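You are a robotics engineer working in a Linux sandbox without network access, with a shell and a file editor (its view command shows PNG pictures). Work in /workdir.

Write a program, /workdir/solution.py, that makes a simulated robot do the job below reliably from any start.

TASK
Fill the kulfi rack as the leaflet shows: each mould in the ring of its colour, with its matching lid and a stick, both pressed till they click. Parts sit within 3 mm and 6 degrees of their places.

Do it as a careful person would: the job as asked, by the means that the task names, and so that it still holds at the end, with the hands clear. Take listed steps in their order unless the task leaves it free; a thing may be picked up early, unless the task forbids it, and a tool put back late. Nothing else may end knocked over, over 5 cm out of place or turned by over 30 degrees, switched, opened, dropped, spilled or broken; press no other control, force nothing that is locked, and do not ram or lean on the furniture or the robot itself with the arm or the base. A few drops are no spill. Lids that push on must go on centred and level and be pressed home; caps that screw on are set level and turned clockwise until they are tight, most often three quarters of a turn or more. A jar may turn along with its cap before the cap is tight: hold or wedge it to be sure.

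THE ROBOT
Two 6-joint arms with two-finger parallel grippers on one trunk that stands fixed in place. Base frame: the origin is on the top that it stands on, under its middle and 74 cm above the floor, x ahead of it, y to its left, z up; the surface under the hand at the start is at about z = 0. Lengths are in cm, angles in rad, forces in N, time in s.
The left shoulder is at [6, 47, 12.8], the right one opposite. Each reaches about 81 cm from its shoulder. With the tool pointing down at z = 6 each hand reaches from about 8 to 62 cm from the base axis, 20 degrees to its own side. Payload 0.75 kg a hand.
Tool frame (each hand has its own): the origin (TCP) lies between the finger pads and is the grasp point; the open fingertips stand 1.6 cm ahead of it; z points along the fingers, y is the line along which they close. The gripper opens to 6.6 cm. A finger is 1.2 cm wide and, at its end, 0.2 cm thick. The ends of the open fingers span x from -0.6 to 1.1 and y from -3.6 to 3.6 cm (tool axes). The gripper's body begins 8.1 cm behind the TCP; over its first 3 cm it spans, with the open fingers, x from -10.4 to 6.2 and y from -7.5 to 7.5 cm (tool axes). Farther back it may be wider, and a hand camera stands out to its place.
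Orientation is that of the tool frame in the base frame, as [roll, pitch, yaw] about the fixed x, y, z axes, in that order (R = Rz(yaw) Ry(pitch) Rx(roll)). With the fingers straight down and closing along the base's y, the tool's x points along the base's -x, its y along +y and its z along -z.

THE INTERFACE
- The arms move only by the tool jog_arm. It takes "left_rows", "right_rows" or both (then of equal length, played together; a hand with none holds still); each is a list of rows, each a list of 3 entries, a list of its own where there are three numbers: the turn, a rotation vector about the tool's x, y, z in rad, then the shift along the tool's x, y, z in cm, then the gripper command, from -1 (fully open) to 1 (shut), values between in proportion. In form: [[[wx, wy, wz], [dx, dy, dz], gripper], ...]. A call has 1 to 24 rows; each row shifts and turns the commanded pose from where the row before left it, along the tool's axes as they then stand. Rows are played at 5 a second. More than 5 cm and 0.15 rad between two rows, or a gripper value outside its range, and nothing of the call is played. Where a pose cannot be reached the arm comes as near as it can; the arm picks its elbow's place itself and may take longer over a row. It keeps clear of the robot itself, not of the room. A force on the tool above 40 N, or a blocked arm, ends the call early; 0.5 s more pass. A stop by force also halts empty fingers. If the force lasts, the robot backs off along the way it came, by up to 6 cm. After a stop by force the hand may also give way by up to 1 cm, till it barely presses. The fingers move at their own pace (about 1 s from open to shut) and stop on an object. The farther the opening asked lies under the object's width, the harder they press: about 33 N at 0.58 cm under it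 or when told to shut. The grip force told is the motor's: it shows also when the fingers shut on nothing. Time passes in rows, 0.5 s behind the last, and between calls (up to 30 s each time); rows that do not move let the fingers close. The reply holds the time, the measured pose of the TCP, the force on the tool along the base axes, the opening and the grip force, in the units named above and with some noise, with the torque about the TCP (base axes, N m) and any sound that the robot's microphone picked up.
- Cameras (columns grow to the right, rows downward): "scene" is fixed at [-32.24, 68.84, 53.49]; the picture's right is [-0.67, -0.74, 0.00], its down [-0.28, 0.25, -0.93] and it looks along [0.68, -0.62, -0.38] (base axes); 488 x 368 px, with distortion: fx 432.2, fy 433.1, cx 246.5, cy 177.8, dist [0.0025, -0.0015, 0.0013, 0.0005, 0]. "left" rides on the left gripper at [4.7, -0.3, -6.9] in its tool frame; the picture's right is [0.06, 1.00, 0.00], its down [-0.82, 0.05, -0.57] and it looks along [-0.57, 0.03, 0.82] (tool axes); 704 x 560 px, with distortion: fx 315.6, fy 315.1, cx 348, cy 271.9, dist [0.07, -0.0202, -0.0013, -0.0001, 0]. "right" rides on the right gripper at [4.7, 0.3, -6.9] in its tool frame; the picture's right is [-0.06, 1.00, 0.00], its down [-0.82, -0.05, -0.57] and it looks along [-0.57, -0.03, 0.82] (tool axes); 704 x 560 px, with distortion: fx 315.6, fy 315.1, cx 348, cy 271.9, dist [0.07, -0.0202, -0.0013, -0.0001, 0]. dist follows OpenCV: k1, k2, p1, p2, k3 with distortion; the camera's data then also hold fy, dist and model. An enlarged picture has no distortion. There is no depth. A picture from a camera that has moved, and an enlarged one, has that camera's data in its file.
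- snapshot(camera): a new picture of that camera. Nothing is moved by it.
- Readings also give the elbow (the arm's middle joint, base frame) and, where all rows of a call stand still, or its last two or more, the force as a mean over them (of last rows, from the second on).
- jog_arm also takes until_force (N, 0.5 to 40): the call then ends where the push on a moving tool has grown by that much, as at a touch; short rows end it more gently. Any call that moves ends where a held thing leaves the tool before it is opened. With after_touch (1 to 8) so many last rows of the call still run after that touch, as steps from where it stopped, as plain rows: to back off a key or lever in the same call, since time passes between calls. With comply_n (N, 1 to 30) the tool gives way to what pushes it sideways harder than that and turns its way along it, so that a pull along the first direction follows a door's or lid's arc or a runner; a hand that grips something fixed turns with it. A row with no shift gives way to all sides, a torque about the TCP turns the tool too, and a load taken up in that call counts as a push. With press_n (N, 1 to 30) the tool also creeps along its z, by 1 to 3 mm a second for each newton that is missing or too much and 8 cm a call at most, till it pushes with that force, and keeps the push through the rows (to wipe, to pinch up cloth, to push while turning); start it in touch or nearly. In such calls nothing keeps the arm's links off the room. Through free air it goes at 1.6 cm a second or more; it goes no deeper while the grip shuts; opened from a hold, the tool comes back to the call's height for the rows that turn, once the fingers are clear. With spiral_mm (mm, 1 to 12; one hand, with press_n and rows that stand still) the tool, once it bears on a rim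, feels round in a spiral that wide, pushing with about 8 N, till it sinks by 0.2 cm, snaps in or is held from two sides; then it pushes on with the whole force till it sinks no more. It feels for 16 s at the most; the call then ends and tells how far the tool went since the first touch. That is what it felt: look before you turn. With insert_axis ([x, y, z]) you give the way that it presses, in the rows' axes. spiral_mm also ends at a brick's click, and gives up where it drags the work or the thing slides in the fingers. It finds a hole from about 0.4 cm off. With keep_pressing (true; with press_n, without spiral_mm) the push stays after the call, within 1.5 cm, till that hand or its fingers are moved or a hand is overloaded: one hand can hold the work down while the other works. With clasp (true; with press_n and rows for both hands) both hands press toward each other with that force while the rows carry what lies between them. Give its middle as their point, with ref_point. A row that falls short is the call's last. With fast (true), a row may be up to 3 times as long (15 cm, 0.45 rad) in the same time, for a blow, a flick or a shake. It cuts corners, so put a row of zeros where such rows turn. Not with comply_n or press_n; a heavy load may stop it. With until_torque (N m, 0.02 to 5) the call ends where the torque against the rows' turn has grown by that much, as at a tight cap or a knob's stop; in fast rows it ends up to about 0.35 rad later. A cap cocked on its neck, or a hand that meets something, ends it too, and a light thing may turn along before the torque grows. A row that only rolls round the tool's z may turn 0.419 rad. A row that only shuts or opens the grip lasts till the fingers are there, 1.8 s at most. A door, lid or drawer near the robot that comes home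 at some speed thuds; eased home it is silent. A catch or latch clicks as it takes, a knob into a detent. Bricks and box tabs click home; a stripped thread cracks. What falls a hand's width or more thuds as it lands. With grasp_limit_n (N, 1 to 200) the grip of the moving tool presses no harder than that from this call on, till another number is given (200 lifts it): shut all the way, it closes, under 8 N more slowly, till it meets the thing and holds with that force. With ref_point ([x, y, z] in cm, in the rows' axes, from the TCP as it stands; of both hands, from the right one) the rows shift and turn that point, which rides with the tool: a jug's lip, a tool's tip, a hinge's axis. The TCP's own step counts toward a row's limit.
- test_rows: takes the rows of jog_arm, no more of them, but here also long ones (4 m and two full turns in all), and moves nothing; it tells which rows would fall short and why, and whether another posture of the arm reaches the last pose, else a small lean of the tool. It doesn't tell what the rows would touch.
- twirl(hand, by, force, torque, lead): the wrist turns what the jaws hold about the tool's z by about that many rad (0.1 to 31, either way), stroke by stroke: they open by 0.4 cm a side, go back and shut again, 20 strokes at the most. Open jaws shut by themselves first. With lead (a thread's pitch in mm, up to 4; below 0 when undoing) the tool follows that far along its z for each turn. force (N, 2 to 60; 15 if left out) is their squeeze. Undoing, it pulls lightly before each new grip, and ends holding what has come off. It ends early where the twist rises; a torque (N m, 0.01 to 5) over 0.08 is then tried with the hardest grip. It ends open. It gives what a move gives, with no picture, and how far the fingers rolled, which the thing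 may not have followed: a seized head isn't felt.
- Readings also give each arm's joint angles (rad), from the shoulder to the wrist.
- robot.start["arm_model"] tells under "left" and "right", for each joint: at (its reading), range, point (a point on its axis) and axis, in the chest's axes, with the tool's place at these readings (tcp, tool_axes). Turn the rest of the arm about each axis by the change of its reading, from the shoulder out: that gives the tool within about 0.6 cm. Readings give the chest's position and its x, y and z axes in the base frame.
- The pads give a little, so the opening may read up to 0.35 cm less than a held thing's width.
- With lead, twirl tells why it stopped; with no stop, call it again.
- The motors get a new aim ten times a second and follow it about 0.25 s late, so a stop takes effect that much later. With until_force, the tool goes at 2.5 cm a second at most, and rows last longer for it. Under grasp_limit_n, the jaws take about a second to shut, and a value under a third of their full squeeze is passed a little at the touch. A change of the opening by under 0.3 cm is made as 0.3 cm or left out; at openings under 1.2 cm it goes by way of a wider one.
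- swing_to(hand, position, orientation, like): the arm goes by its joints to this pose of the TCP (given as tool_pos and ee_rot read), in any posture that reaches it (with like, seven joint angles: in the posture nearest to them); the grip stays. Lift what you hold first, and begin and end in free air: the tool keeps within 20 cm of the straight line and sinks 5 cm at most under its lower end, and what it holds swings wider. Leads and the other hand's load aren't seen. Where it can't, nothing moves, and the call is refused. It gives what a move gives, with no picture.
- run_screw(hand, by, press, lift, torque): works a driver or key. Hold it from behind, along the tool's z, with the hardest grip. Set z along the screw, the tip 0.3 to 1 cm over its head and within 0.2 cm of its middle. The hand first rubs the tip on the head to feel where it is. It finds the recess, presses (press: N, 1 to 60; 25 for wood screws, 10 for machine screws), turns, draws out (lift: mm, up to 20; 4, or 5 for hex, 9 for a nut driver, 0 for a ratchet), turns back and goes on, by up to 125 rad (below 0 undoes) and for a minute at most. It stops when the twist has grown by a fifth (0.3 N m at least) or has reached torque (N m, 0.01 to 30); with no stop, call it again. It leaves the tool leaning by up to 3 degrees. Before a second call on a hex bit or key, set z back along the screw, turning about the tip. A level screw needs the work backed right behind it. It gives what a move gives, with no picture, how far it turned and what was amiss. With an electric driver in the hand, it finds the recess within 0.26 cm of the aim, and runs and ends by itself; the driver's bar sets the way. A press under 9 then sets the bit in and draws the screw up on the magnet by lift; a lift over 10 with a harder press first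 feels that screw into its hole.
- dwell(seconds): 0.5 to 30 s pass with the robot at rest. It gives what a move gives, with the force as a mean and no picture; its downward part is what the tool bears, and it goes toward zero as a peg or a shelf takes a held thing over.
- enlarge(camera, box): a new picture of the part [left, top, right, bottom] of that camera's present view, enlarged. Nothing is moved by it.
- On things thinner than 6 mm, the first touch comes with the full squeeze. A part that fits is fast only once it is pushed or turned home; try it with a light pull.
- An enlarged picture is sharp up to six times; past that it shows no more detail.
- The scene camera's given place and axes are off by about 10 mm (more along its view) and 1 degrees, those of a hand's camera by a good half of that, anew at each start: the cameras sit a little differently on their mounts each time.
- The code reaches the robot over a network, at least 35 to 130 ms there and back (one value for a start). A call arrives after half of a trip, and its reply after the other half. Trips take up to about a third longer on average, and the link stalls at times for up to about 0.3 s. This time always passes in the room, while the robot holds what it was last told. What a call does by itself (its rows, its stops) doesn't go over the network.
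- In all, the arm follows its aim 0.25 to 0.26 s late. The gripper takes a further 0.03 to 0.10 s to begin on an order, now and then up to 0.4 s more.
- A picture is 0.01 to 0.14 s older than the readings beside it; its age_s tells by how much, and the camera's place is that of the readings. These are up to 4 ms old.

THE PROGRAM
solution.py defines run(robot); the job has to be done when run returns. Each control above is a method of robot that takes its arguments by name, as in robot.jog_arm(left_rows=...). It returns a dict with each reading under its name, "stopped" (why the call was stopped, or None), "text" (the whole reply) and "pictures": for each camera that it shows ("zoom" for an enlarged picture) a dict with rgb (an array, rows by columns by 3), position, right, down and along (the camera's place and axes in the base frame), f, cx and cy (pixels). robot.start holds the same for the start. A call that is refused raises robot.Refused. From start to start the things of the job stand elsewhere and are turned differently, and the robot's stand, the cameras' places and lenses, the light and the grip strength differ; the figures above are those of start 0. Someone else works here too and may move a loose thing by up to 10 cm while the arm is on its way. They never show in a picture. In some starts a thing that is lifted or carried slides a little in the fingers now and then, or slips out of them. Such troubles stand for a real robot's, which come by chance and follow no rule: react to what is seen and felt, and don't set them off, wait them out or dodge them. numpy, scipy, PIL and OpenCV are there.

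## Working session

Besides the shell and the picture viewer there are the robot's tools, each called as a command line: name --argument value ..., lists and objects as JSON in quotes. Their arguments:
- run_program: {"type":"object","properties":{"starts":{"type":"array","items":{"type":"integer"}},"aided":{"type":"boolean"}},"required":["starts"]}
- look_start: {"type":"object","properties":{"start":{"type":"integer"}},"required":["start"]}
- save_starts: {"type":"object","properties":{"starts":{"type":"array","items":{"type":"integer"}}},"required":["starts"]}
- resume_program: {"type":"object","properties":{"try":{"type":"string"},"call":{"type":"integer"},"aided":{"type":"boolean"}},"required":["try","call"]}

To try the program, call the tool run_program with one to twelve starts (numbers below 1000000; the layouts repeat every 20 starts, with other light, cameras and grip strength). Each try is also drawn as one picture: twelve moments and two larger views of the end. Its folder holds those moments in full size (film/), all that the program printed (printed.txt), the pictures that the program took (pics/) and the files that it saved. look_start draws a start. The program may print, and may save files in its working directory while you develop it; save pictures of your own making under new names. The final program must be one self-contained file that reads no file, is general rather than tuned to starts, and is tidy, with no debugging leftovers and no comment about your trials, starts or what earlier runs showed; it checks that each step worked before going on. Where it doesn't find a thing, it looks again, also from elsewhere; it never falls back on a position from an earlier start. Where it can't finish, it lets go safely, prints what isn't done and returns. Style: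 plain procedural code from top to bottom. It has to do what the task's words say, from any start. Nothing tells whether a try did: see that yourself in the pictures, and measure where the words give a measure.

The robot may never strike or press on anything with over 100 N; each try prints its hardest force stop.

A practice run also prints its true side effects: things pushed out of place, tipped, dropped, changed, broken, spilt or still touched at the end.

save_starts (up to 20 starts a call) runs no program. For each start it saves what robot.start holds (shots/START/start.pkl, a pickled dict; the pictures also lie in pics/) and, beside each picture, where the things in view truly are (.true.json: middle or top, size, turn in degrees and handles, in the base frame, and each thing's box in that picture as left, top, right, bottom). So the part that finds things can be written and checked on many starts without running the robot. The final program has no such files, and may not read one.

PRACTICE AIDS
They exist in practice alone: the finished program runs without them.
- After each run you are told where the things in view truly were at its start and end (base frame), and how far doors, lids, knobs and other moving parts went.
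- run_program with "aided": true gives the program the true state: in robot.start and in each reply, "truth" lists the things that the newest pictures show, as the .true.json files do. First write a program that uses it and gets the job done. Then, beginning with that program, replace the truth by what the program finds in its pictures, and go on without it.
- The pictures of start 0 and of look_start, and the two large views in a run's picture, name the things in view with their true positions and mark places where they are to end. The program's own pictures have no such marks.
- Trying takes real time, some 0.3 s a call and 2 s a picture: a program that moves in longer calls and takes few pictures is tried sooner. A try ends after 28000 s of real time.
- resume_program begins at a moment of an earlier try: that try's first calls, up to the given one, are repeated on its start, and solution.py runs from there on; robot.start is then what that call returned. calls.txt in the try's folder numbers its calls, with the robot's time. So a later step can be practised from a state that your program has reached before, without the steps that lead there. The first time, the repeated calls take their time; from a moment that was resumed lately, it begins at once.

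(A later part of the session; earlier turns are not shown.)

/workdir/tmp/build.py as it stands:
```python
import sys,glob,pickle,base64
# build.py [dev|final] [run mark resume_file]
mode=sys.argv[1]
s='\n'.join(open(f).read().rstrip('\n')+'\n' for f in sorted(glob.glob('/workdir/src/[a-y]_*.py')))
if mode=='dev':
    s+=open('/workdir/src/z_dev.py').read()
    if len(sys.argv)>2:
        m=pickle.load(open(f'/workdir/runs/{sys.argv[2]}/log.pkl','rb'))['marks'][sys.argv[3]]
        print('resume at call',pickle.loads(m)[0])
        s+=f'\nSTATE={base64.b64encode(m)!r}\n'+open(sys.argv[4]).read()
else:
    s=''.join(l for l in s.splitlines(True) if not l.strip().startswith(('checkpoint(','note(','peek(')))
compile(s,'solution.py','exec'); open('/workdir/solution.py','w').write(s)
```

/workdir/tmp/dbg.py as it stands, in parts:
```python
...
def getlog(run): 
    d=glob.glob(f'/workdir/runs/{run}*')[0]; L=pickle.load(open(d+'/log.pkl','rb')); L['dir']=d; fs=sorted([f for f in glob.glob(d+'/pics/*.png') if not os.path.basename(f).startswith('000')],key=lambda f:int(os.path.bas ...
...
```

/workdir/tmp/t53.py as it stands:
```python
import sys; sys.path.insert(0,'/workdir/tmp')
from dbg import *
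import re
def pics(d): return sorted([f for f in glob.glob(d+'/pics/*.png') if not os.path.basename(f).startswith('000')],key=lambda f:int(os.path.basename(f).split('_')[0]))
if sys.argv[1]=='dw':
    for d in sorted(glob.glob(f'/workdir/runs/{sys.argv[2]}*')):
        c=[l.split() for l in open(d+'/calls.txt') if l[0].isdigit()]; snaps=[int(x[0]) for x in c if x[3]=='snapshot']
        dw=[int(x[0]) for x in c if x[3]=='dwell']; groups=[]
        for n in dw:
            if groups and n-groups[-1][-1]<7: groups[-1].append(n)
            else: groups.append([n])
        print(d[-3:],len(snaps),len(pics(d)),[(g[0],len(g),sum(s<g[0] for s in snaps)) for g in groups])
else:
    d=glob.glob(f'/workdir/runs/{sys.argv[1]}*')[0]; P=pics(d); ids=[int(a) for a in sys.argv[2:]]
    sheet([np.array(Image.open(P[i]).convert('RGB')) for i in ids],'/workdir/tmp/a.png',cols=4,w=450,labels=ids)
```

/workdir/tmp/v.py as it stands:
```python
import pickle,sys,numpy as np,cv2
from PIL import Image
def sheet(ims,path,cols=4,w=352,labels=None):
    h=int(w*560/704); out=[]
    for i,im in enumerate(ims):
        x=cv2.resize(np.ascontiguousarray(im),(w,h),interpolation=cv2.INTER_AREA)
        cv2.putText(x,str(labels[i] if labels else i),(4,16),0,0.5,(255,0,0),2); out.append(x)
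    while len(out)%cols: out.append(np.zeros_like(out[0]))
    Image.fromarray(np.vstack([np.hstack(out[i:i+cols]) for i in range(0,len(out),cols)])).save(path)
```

View /workdir/tmp/b.png

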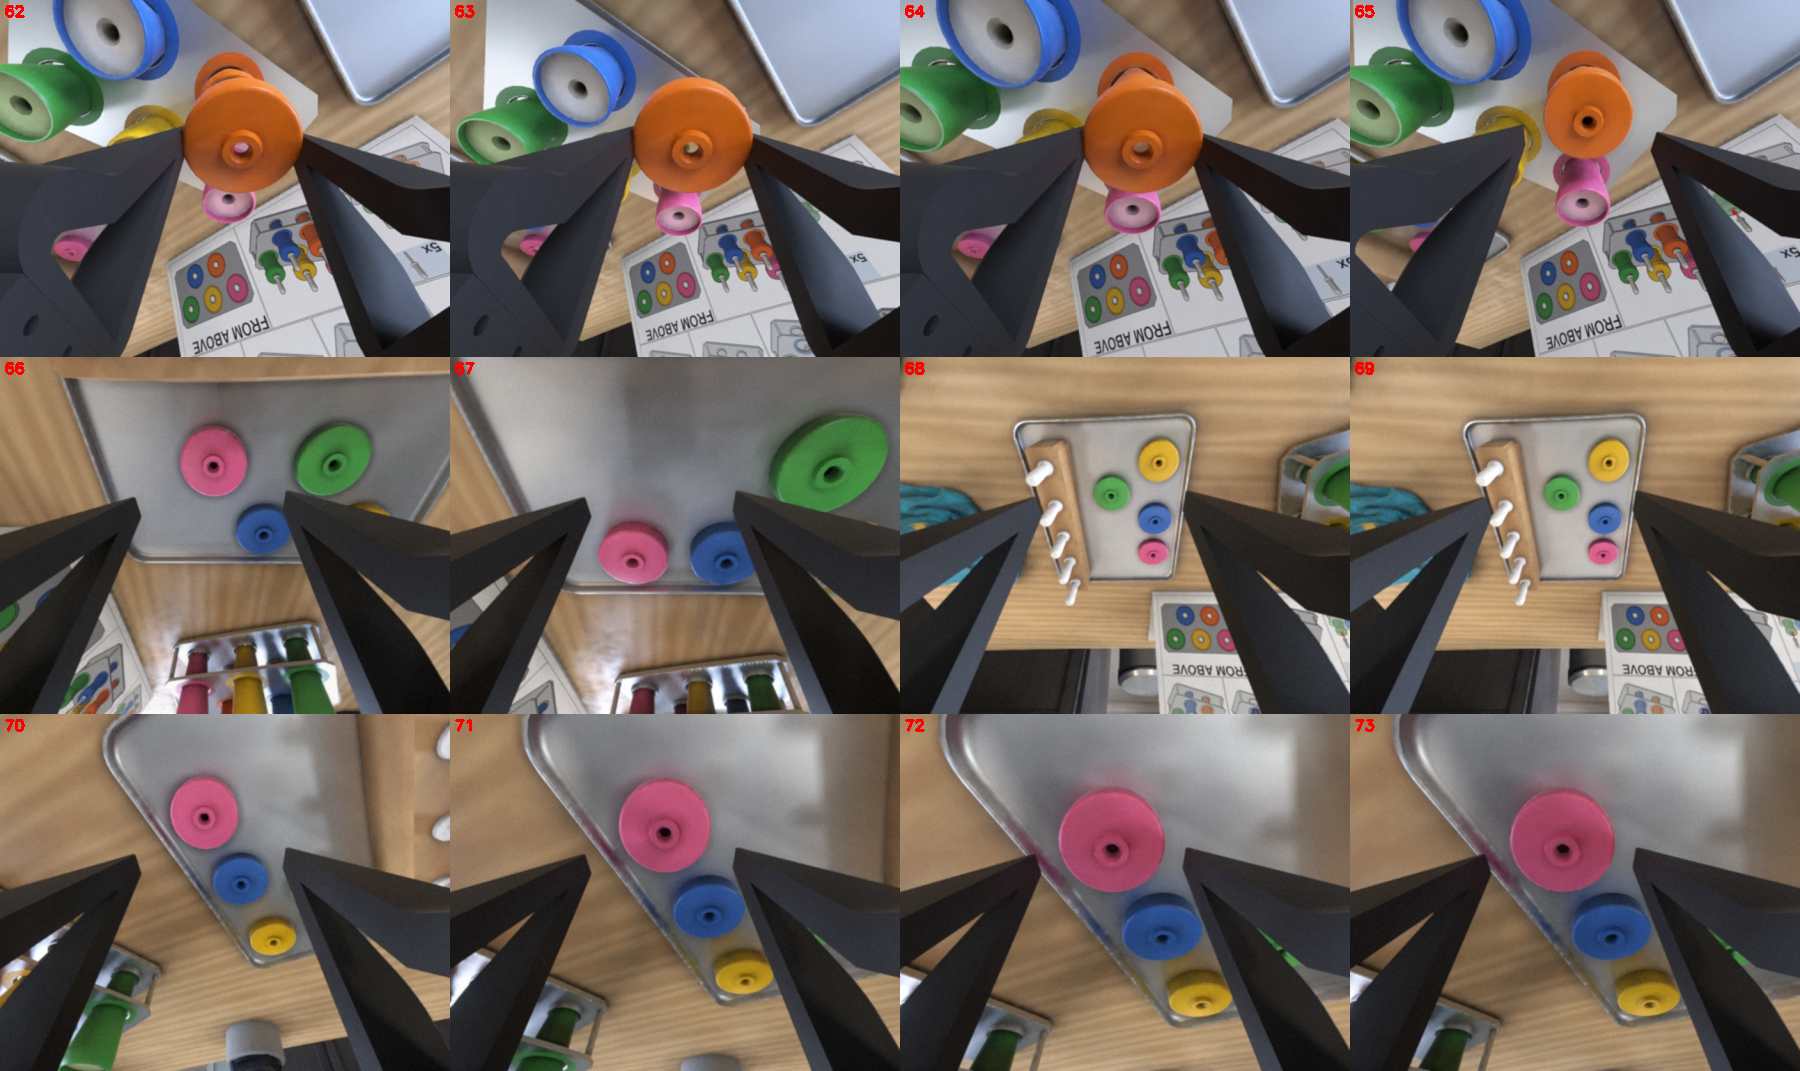

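View /workdir/tmp/c.png

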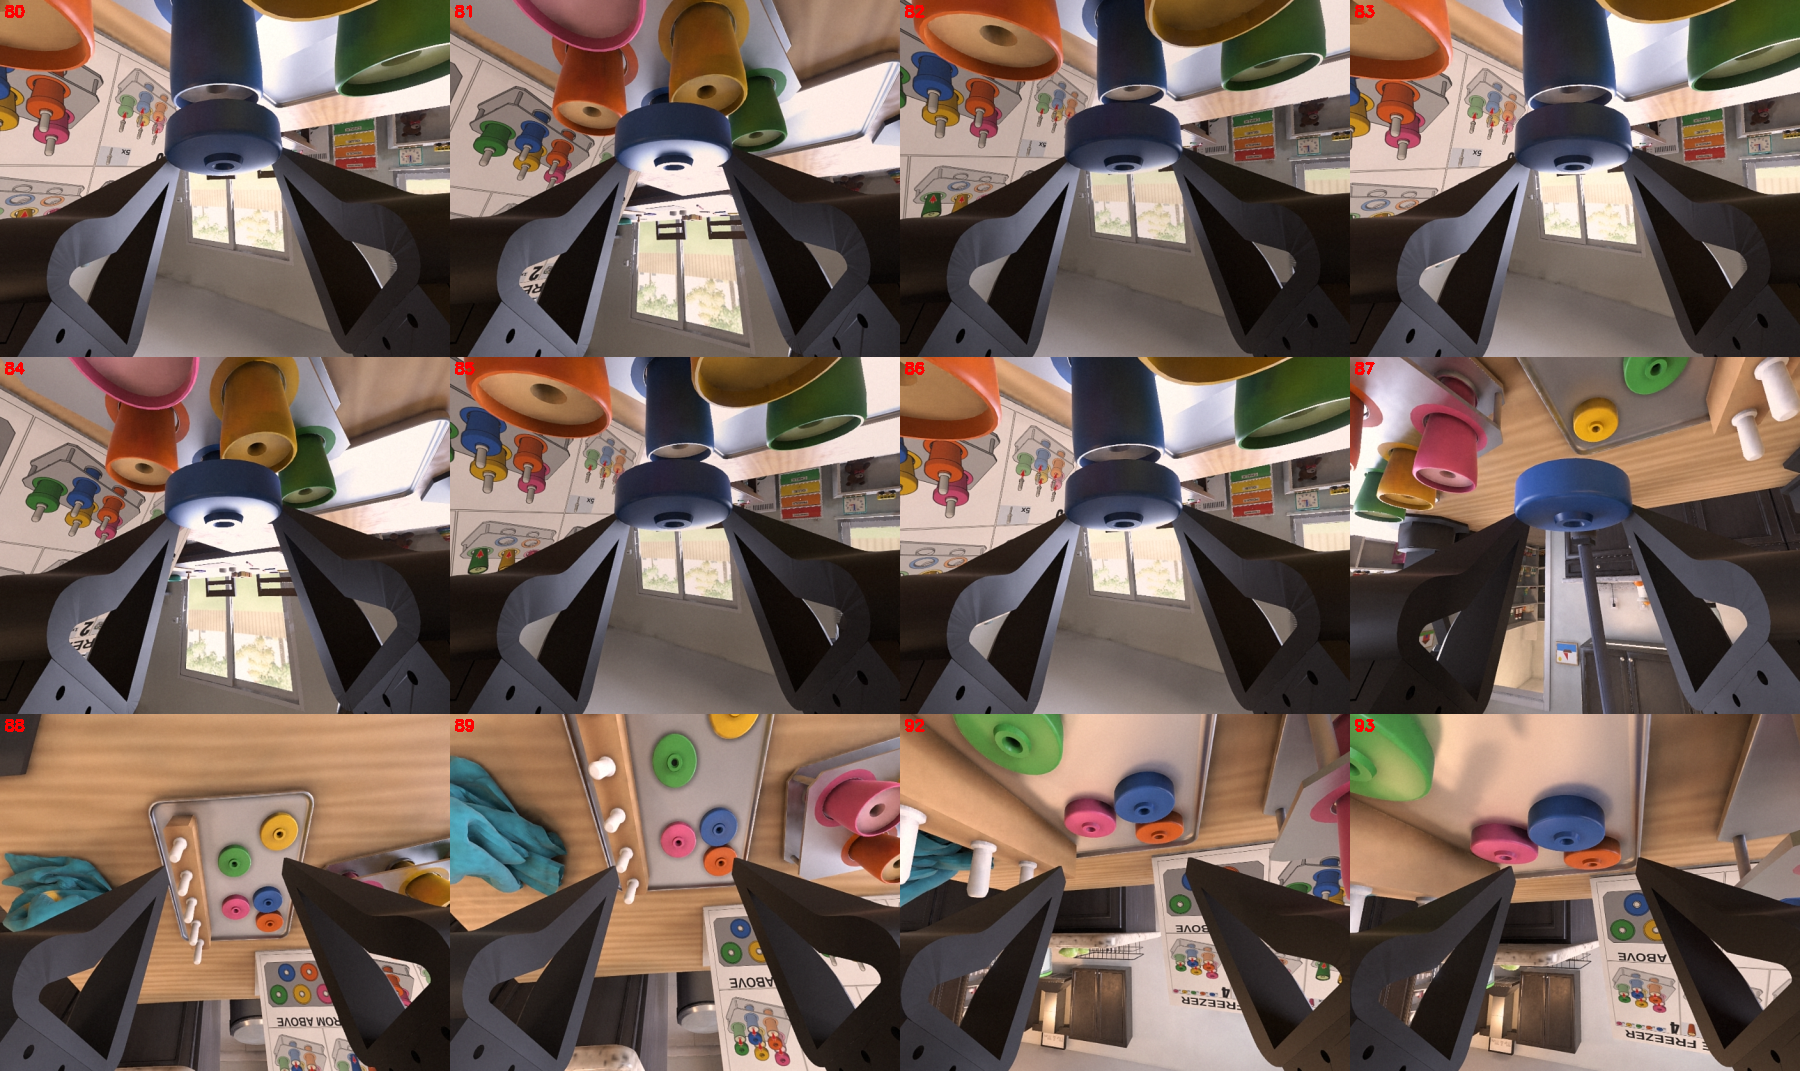

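View /workdir/tmp/a.png

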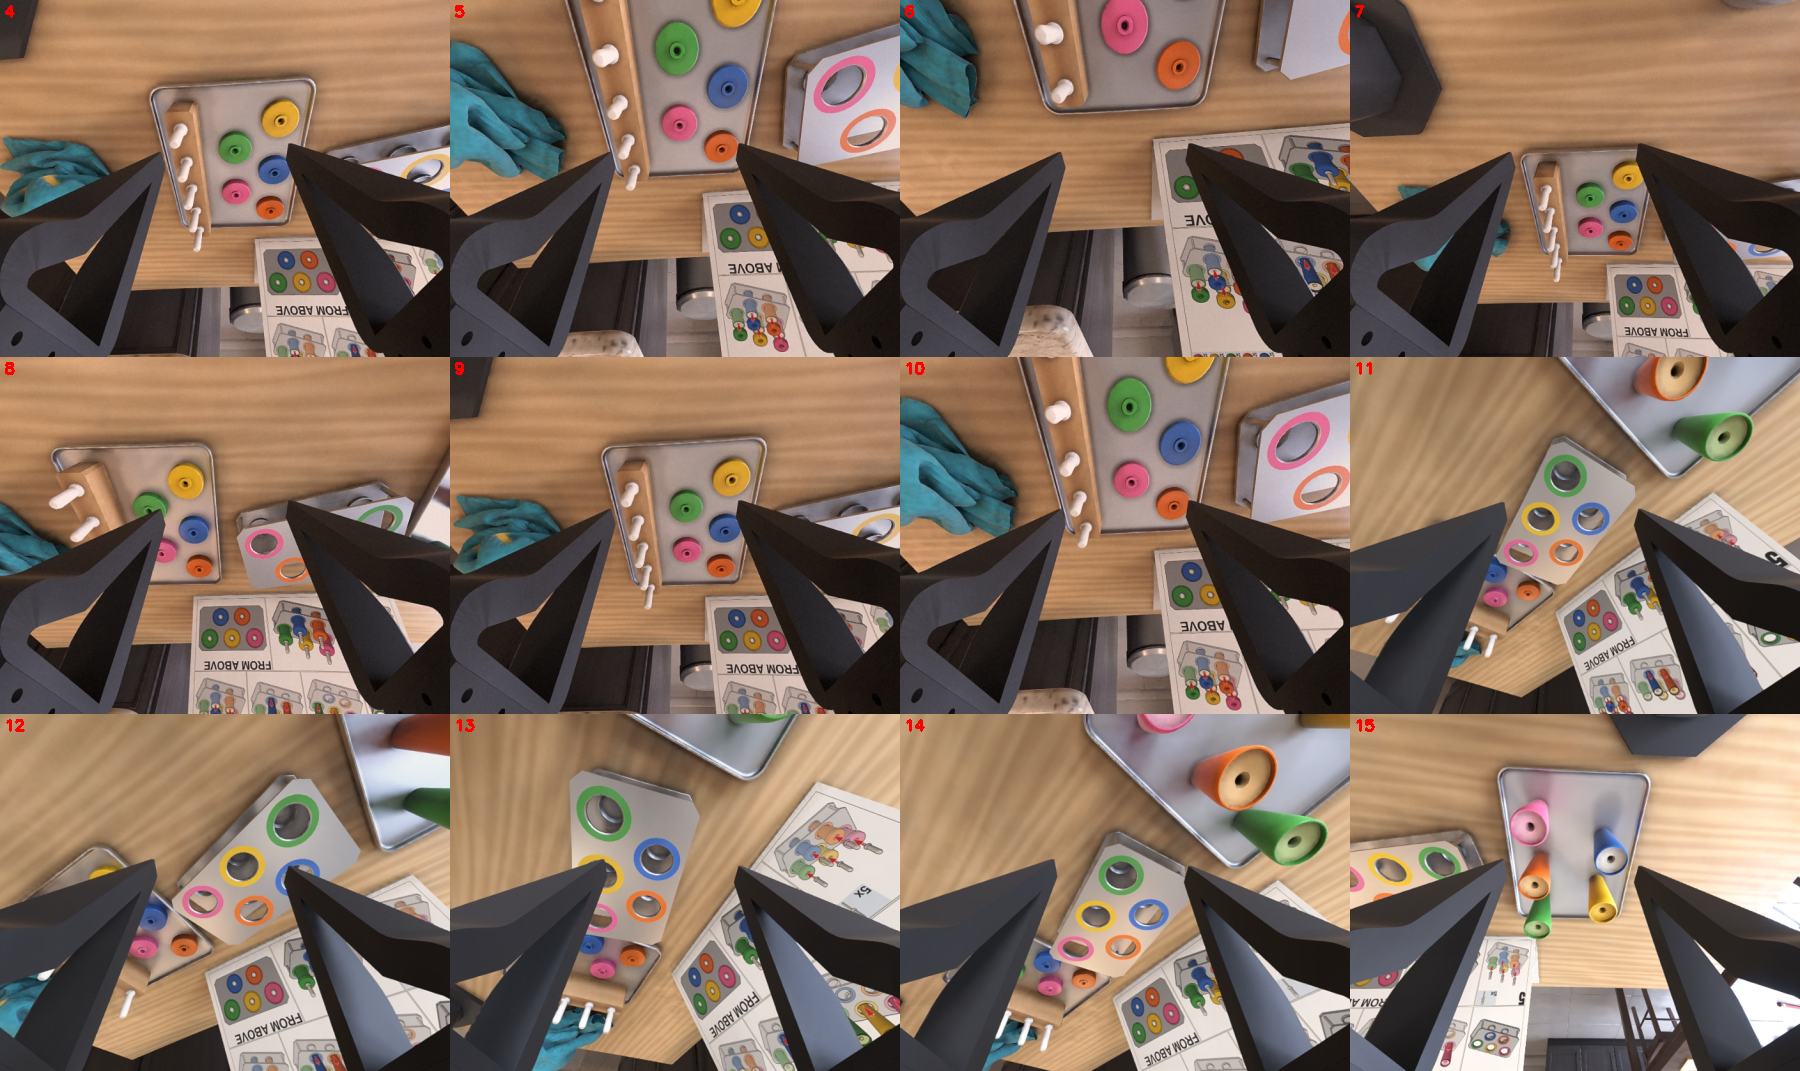

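```bash
cd /workdir; python3 tmp/build.py dev
```

```text
(no output)
```

run_program --starts '[305]' --aided true

```text
start 305: the program ran to its end; ended at 824 s after 768 calls; force stops 0; side effects: none; picture: runs/028_start305/film.png
truly, at the start (base frame, cm): kulfi rack middle [36.4, 8.3, 2.8], turned 101.0 degrees; pink kulfi mould middle [23.9, 29.6, 5.3], turned -89.0 degrees; yellow kulfi mould middle [36.7, 40.3, 5.3], turned -89.0 degrees; green kulfi mould middle [40.9, 29.9, 5.3], turned -89.0 degrees; orange kulfi mould middle [32.4, 29.8, 5.3], turned -89.0 degrees; blue kulfi mould middle [27.7, 40.2, 5.3], turned -89.0 degrees; pink mould lid middle [38.8, -17.7, 1.2], turned -91.0 degrees; kulfi stick middle [24.6, -24.3, 4.9], turned -91.0 degrees; yellow mould lid middle [25.7, -11.0, 1.2], turned -91.0 degrees; kulfi stick middle [29.4, -24.4, 4.9], turned -91.0 degrees; green mould lid middle [29.8, -17.5, 1.2], turned -91.0 degrees; kulfi stick middle [34.2, -24.5, 4.9], turned -91.0 degrees; orange mould lid middle [43.3, -11.4, 1.2], turned -91.0 degrees; kulfi stick middle [39.0, -24.6, 4.9], turned -91.0 degrees; blue mould lid middle [34.5, -11.2, 1.2], turned -91.0 degrees; kulfi stick middle [43.8, -24.7, 4.9], turned -91.0 degrees
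truly, at the end (base frame, cm): kulfi rack middle [36.4, 8.3, 2.8], turned 101.0 degrees; pink kulfi mould middle [34.5, 0.1, 5.8], turned -103.0 degrees; yellow kulfi mould middle [33.1, 7.6, 5.8], turned -132.0 degrees; green kulfi mould middle [31.7, 15.1, 5.8], turned -114.0 degrees; orange kulfi mould middle [40.3, 5.2, 5.8], turned -106.0 degrees; blue kulfi mould middle [38.9, 12.6, 5.8], turned -120.0 degrees; pink mould lid middle [34.5, 0.1, 10.5], turned 56.0 degrees; kulfi stick middle [38.9, 12.6, 11.2], turned -56.0 degrees; yellow mould lid middle [33.1, 7.6, 10.5], turned -107.0 degrees; kulfi stick middle [31.7, 15.1, 11.2], turned -87.0 degrees; green mould lid middle [31.7, 15.1, 10.5], turned 48.0 degrees; kulfi stick middle [40.3, 5.2, 11.2], turned -70.0 degrees; orange mould lid middle [40.3, 5.2, 10.5], turned -54.0 degrees; kulfi stick middle [33.1, 7.6, 11.2], turned -58.0 degrees; blue mould lid middle [38.9, 12.6, 10.5], turned -47.0 degrees; kulfi stick middle [34.5, 0.1, 11.2], turned -65.0 degrees
The rack is filled, and all lids and sticks have clicked.
cpu 88 calls 768
```

```bash
cd /workdir; python3 - <<'E'
import sys; sys.path.insert(0,'/workdir/tmp')
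from dbg import *
L=getlog('028_start305')
print([(x[0],)+tuple(np.round(y,2).tolist() if not isinstance(y,str) else y for y in x[1:]) for x in L['notes'] if x[1] in('lower',) and x[2]=='lid'][:6])
c=[l.split() for l in open('/workdir/runs/027_start305/calls.txt') if l[0].isdigit()]
k=0;out=''
for x in c:
    if x[3]=='snapshot': 
        if 66<=k<=100: out+=f' [{k}]'
        k+=1
    elif 66<k<=100: out+=x[3][0]
print(out)
E
python3 tmp/t53.py 027_start305 68 69 70 71 72 73 74 75 76 77 78 79
```

```text
[(249, 'lower', 'lid', 'blue', 1.3, [0.0, -0.04, 0.27]), (250, 'lower', 'lid', 'blue', 0.9, [0.14, -0.13, -0.19]), (251, 'lower', 'lid', 'blue', 0.5, [0.03, -0.06, -0.12]), (252, 'lower', 'lid', 'blue', 0.1, [0.09, 0.04, -0.05]), (253, 'lower', 'lid', 'blue', -0.2, [0.05, 0.01, 0.25]), (282, 'lower', 'lid', 'green', 1.3, [0.07, -0.08, -0.02])]
 [66]j [67]j [68]jj [69]jjj [70]jjjjj [71]jjjjjjjjj [72]j [73]jjjj [74]jjjjjjjjjj [75]j [76]jj [77]jjjjjjjjjj [78]j [79]j [80]jjjjjjjj [81]j [82]jjj [83]jjjjjjjjj [84]j [85]jjjj [86]jjjjjjjjjj [87]jjjjjjjjjjjjjjd [88]jd [89]jd [90]jd [91]jj [92]j [93]j [94]jj [95]j [96]jjjjj [97]j [98]jj [99]jjjjjjjj [100]
```

View /workdir/tmp/a.png

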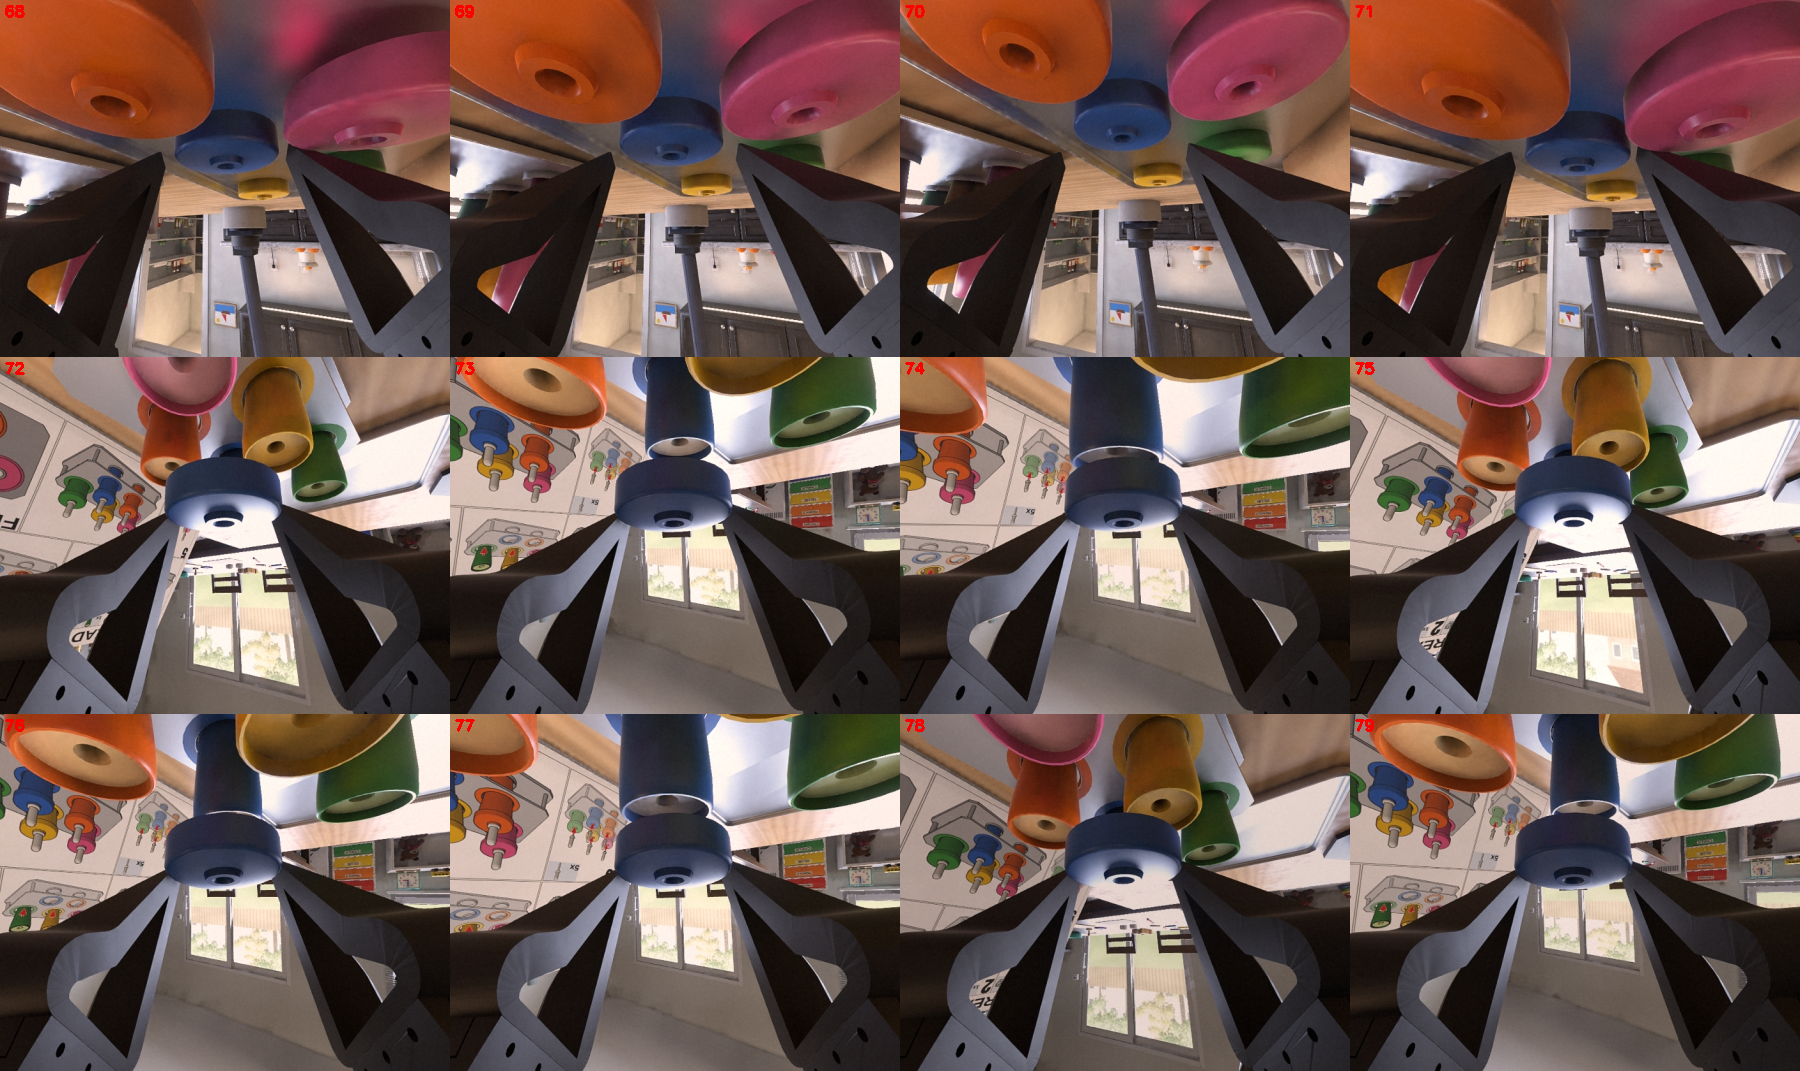

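```bash
cd /workdir; python3 tmp/n.py 028_start305 222 258 "blue" | cut -c1-220 | head -60; ls runs/027_start305/pics | sed -n 150,156p; cat runs/027_start305/pics/$(ls runs/027_start305/pics | grep json | sed -n 75p) | head -c 900
```

```text
222 r 5 [ 29.49 -13.3   10.89] [1. 0. 3.] 6.6   ['step_to', 'close_in']
223 snap ['close_in', 'take'] lid_co[ 34.46 -11.42   0.36][ 0. -0.]:0.09 lid_co[34.09 -9.41  1.01][ 1. -2.]:0.84
      T [('blm', [39.0, 12.7, 5.8], 0)]
224 r 6 [ 31.4  -10.43   6.73] [-2. -5.  2.] 6.6   ['step_to', 'settle']
225 snap ['close_in', 'take'] lid_co[34.16 -9.62  0.85][ 1. -2.]:0.86 lid_co[34.16 -9.62  0.85][ 1. -2.]:0.86
      T [('blm', [39.0, 12.7, 5.8], 0)]
226 r 4 [33.82 -9.47  4.68] [-3. -4.  2.] 6.6   ['step_to', 'settle']
227 r 1 [33.93 -9.63  4.66] [1. 1. 3.] 6.6   ['step_to', 'settle']
228 r 1 [33.76 -9.86  4.36] [0. 2. 2.] 6.6   ['step_to', 'settle']
229 snap ['close_in', 'take'] lid_co[34.23 -9.85  0.85][ 1. -2.]:0.81 lid_co[34.23 -9.85  0.85][ 1. -2.]:0.81
      T [('blm', [39.0, 12.7, 5.8], 0)]
230 r 1 [ 33.84 -10.07   4.3 ] [ 2.  7. -3.] 6.6   ['step_to', 'settle']
231 snap ['close_in', 'take'] lid_co[34.2  -9.84  0.84][ 2. -2.]:0.81 lid_co[34.2  -9.84  0.84][ 2. -2.]:0.81
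      T [('blm', [39.0, 12.7, 5.8], 0)]
232 r 3 [ 33.82 -10.06   2.67] [1. 0. 3.] 6.6   ['step_to', 'settle']
233 snap ['close_in', 'take'] lid_co[34.23 -9.86  0.83][ 1. -2.]:0.59 lid_co[34.22 -9.86  0.83][ 1. -3.]:0.59 lid_co[34.23 -9.86  0.83][ 1. -3.]:0.58
      T [('blm', [39.0, 12.7, 5.8], 0)]
234 r 1 [33.78 -9.99  2.62] [-2. -5.  2.] 6.6   ['step_to', 'settle']
235 r 2 [33.73 -9.73  2.59] [-2. -6.  2.] 4.96   ['set_fingers', 'take']
236 r 5 [33.83 -9.59  7.89] [ 0.  0. -6.] 4.96   ['step_to', 'lift']
237 r 3 [33.57 -9.94 15.52] [ 1.  1. -5.] 4.96   ['travel', 'lift']
238 r 6 [34.68  5.4  16.73] [-4. -7. -1.] 4.96   ['travel', 'set_in']
239 snap ['look_past_load', 'line_up'] lid_co[34.93  5.9  15.1 ][1. 2.]:0.58 rack_c[35.83  9.21  5.76][ 1. -1.]:0.54 rack_c[35.83  9.2   5.76][ 1. -1.]:0.54 seated[38.32 13.51 10.78][ 1. -1.]:0.15
      T [('blm', [39.0, 12.7, 5.8], 0), ('bll', [35.2, 5.1, 15.8], 3)]
240 r 6 [36.85 10.24 15.29] [ -6. -11.  -2.] 4.96   ['step_to', 'settle'] station lid blue 0 [ 0.22 -0.1  -0.27]
241 snap ['look_past_load', 'line_up'] lid_co[37.16 10.83 13.67][ 1. -1.]:0.49 rack_c[35.92  9.2   5.61][ 1. -1.]:0.58 seated[38.47 13.52 10.62][ 1. -1.]:0.49
      T [('blm', [39.0, 12.7, 5.8], 0), ('bll', [37.5, 10.0, 14.4], 0)]
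242 r 4 [38.36 13.   13.8 ] [ -7. -13.  -2.] 4.96   ['step_to', 'settle']
243 r 2 [38.48 12.93 13.57] [-1.  0. -4.] 4.96   ['step_to', 'settle']
244 r 1 [38.39 12.89 14.36] [ 8. 17.  2.] 4.96   ['step_to', 'settle']
245 r 1 [38.14 13.   14.23] [ 6. 14. -0.] 4.96   ['step_to', 'settle']
246 r 1 [38.09 12.83 14.09] [10. 17.  2.] 4.96   ['step_to', 'settle'] station lid blue 1 [-0.12 -0.14 -0.12]
247 snap ['look_past_load', 'line_up'] lid_co[38.39 13.38 12.49][ 1. -1.]:0.50 rack_c[35.97  9.13  5.53][ 1. -2.]:0.51 seated[38.52 13.42 10.59][ 1. -2.]:0.53
      T [('blm', [39.0, 12.7, 5.8], 0), ('bll', [38.7, 12.6, 13.3], 0)]
248 r 1 [38.24 12.74 13.35] [ 8. 17.  1.] 4.96   ['step_to', 'settle'] station lid blue 2 [-0.02 -0.11  0.17]
249 r 1 [38.26 12.8  12.94] [ 8. 15.  1.] 4.96   ['step_to', 'lower'] lower lid blue 1.3 [ 0.   -0.04  0.27]
250 r 3 [38.39 12.72 12.08] [-3. -5.  0.] 4.96   ['step_to', 'lower'] lower lid blue 0.9 [ 0.14 -0.13 -0.19]
251 r 1 [38.28 12.8  11.76] [-4. -9. -1.] 4.96   ['step_to', 'lower'] lower lid blue 0.5 [ 0.03 -0.06 -0.12]
252 r 1 [38.33 12.88 11.42] [1. 1. 7.] 4.96   ['step_to', 'lower'] lower lid blue 0.1 [ 0.09  0.04 -0.05]
253 r 1 [38.3  12.86 11.42] [-4. -6.  4.] 4.96   ['step_to', 'lower'] lower lid blue -0.2 [0.05 0.01 0.25]
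254 r 2 [38.29 12.99 11.72] [2. 6. 2.] 6.16   ['set_fingers', 'let_go']
255 r 5 [36.97 10.33 15.6 ] [ 7. 14. -0.] 6.16   ['step_to', 'withdraw']
256 snap ['put_in', 'fill_rack'] seated[38.48 13.5  10.72][ 1. -2.]:0.22 cappin[38.55 13.59  9.79][ 1. -1.]:0.61 cappin[38.55 13.62  9.78][ 1. -1.]:0.63 lid_co[38.55 13.61  9.78][ 1. -1.]:0.54
      T [('blm', [39.0, 12.7, 5.8], 0), ('bll', [39.0, 12.7, 10.6], 0)]
257 r 2 [36.97 10.29 20.28] [ -6. -13.  -4.] 6.56   ['travel', 'rise']
258 r 19 [ 29.81 -16.62  19.71] [5. 9. 0.] 6.56   ['travel', 'go_to']
284_right.png
286_right.json
286_right.png
289_right.json
289_right.png
294_right.json
294_right.png
{"position": [44.68, -15.2, 6.42], "right": [-0.4025, -0.9136, 0.058], "down": [-0.2836, 0.1847, 0.941], "along": [-0.8704, 0.3623, -0.3334], "f": 315.6, "cx": 348.0, "cy": 271.9, "fy": 315.1, "dist": [0.07, -0.0202, -0.0013, -0.0001, 0], "model": "radial", "age_s": 0.041}
```

```bash
cd /workdir; python3 tmp/build.py final; md5sum solution.py tmp/final_v7.py
```

```text
04f143a839f03905b0d06f255f326b70  solution.py
04f143a839f03905b0d06f255f326b70  tmp/final_v7.py
```

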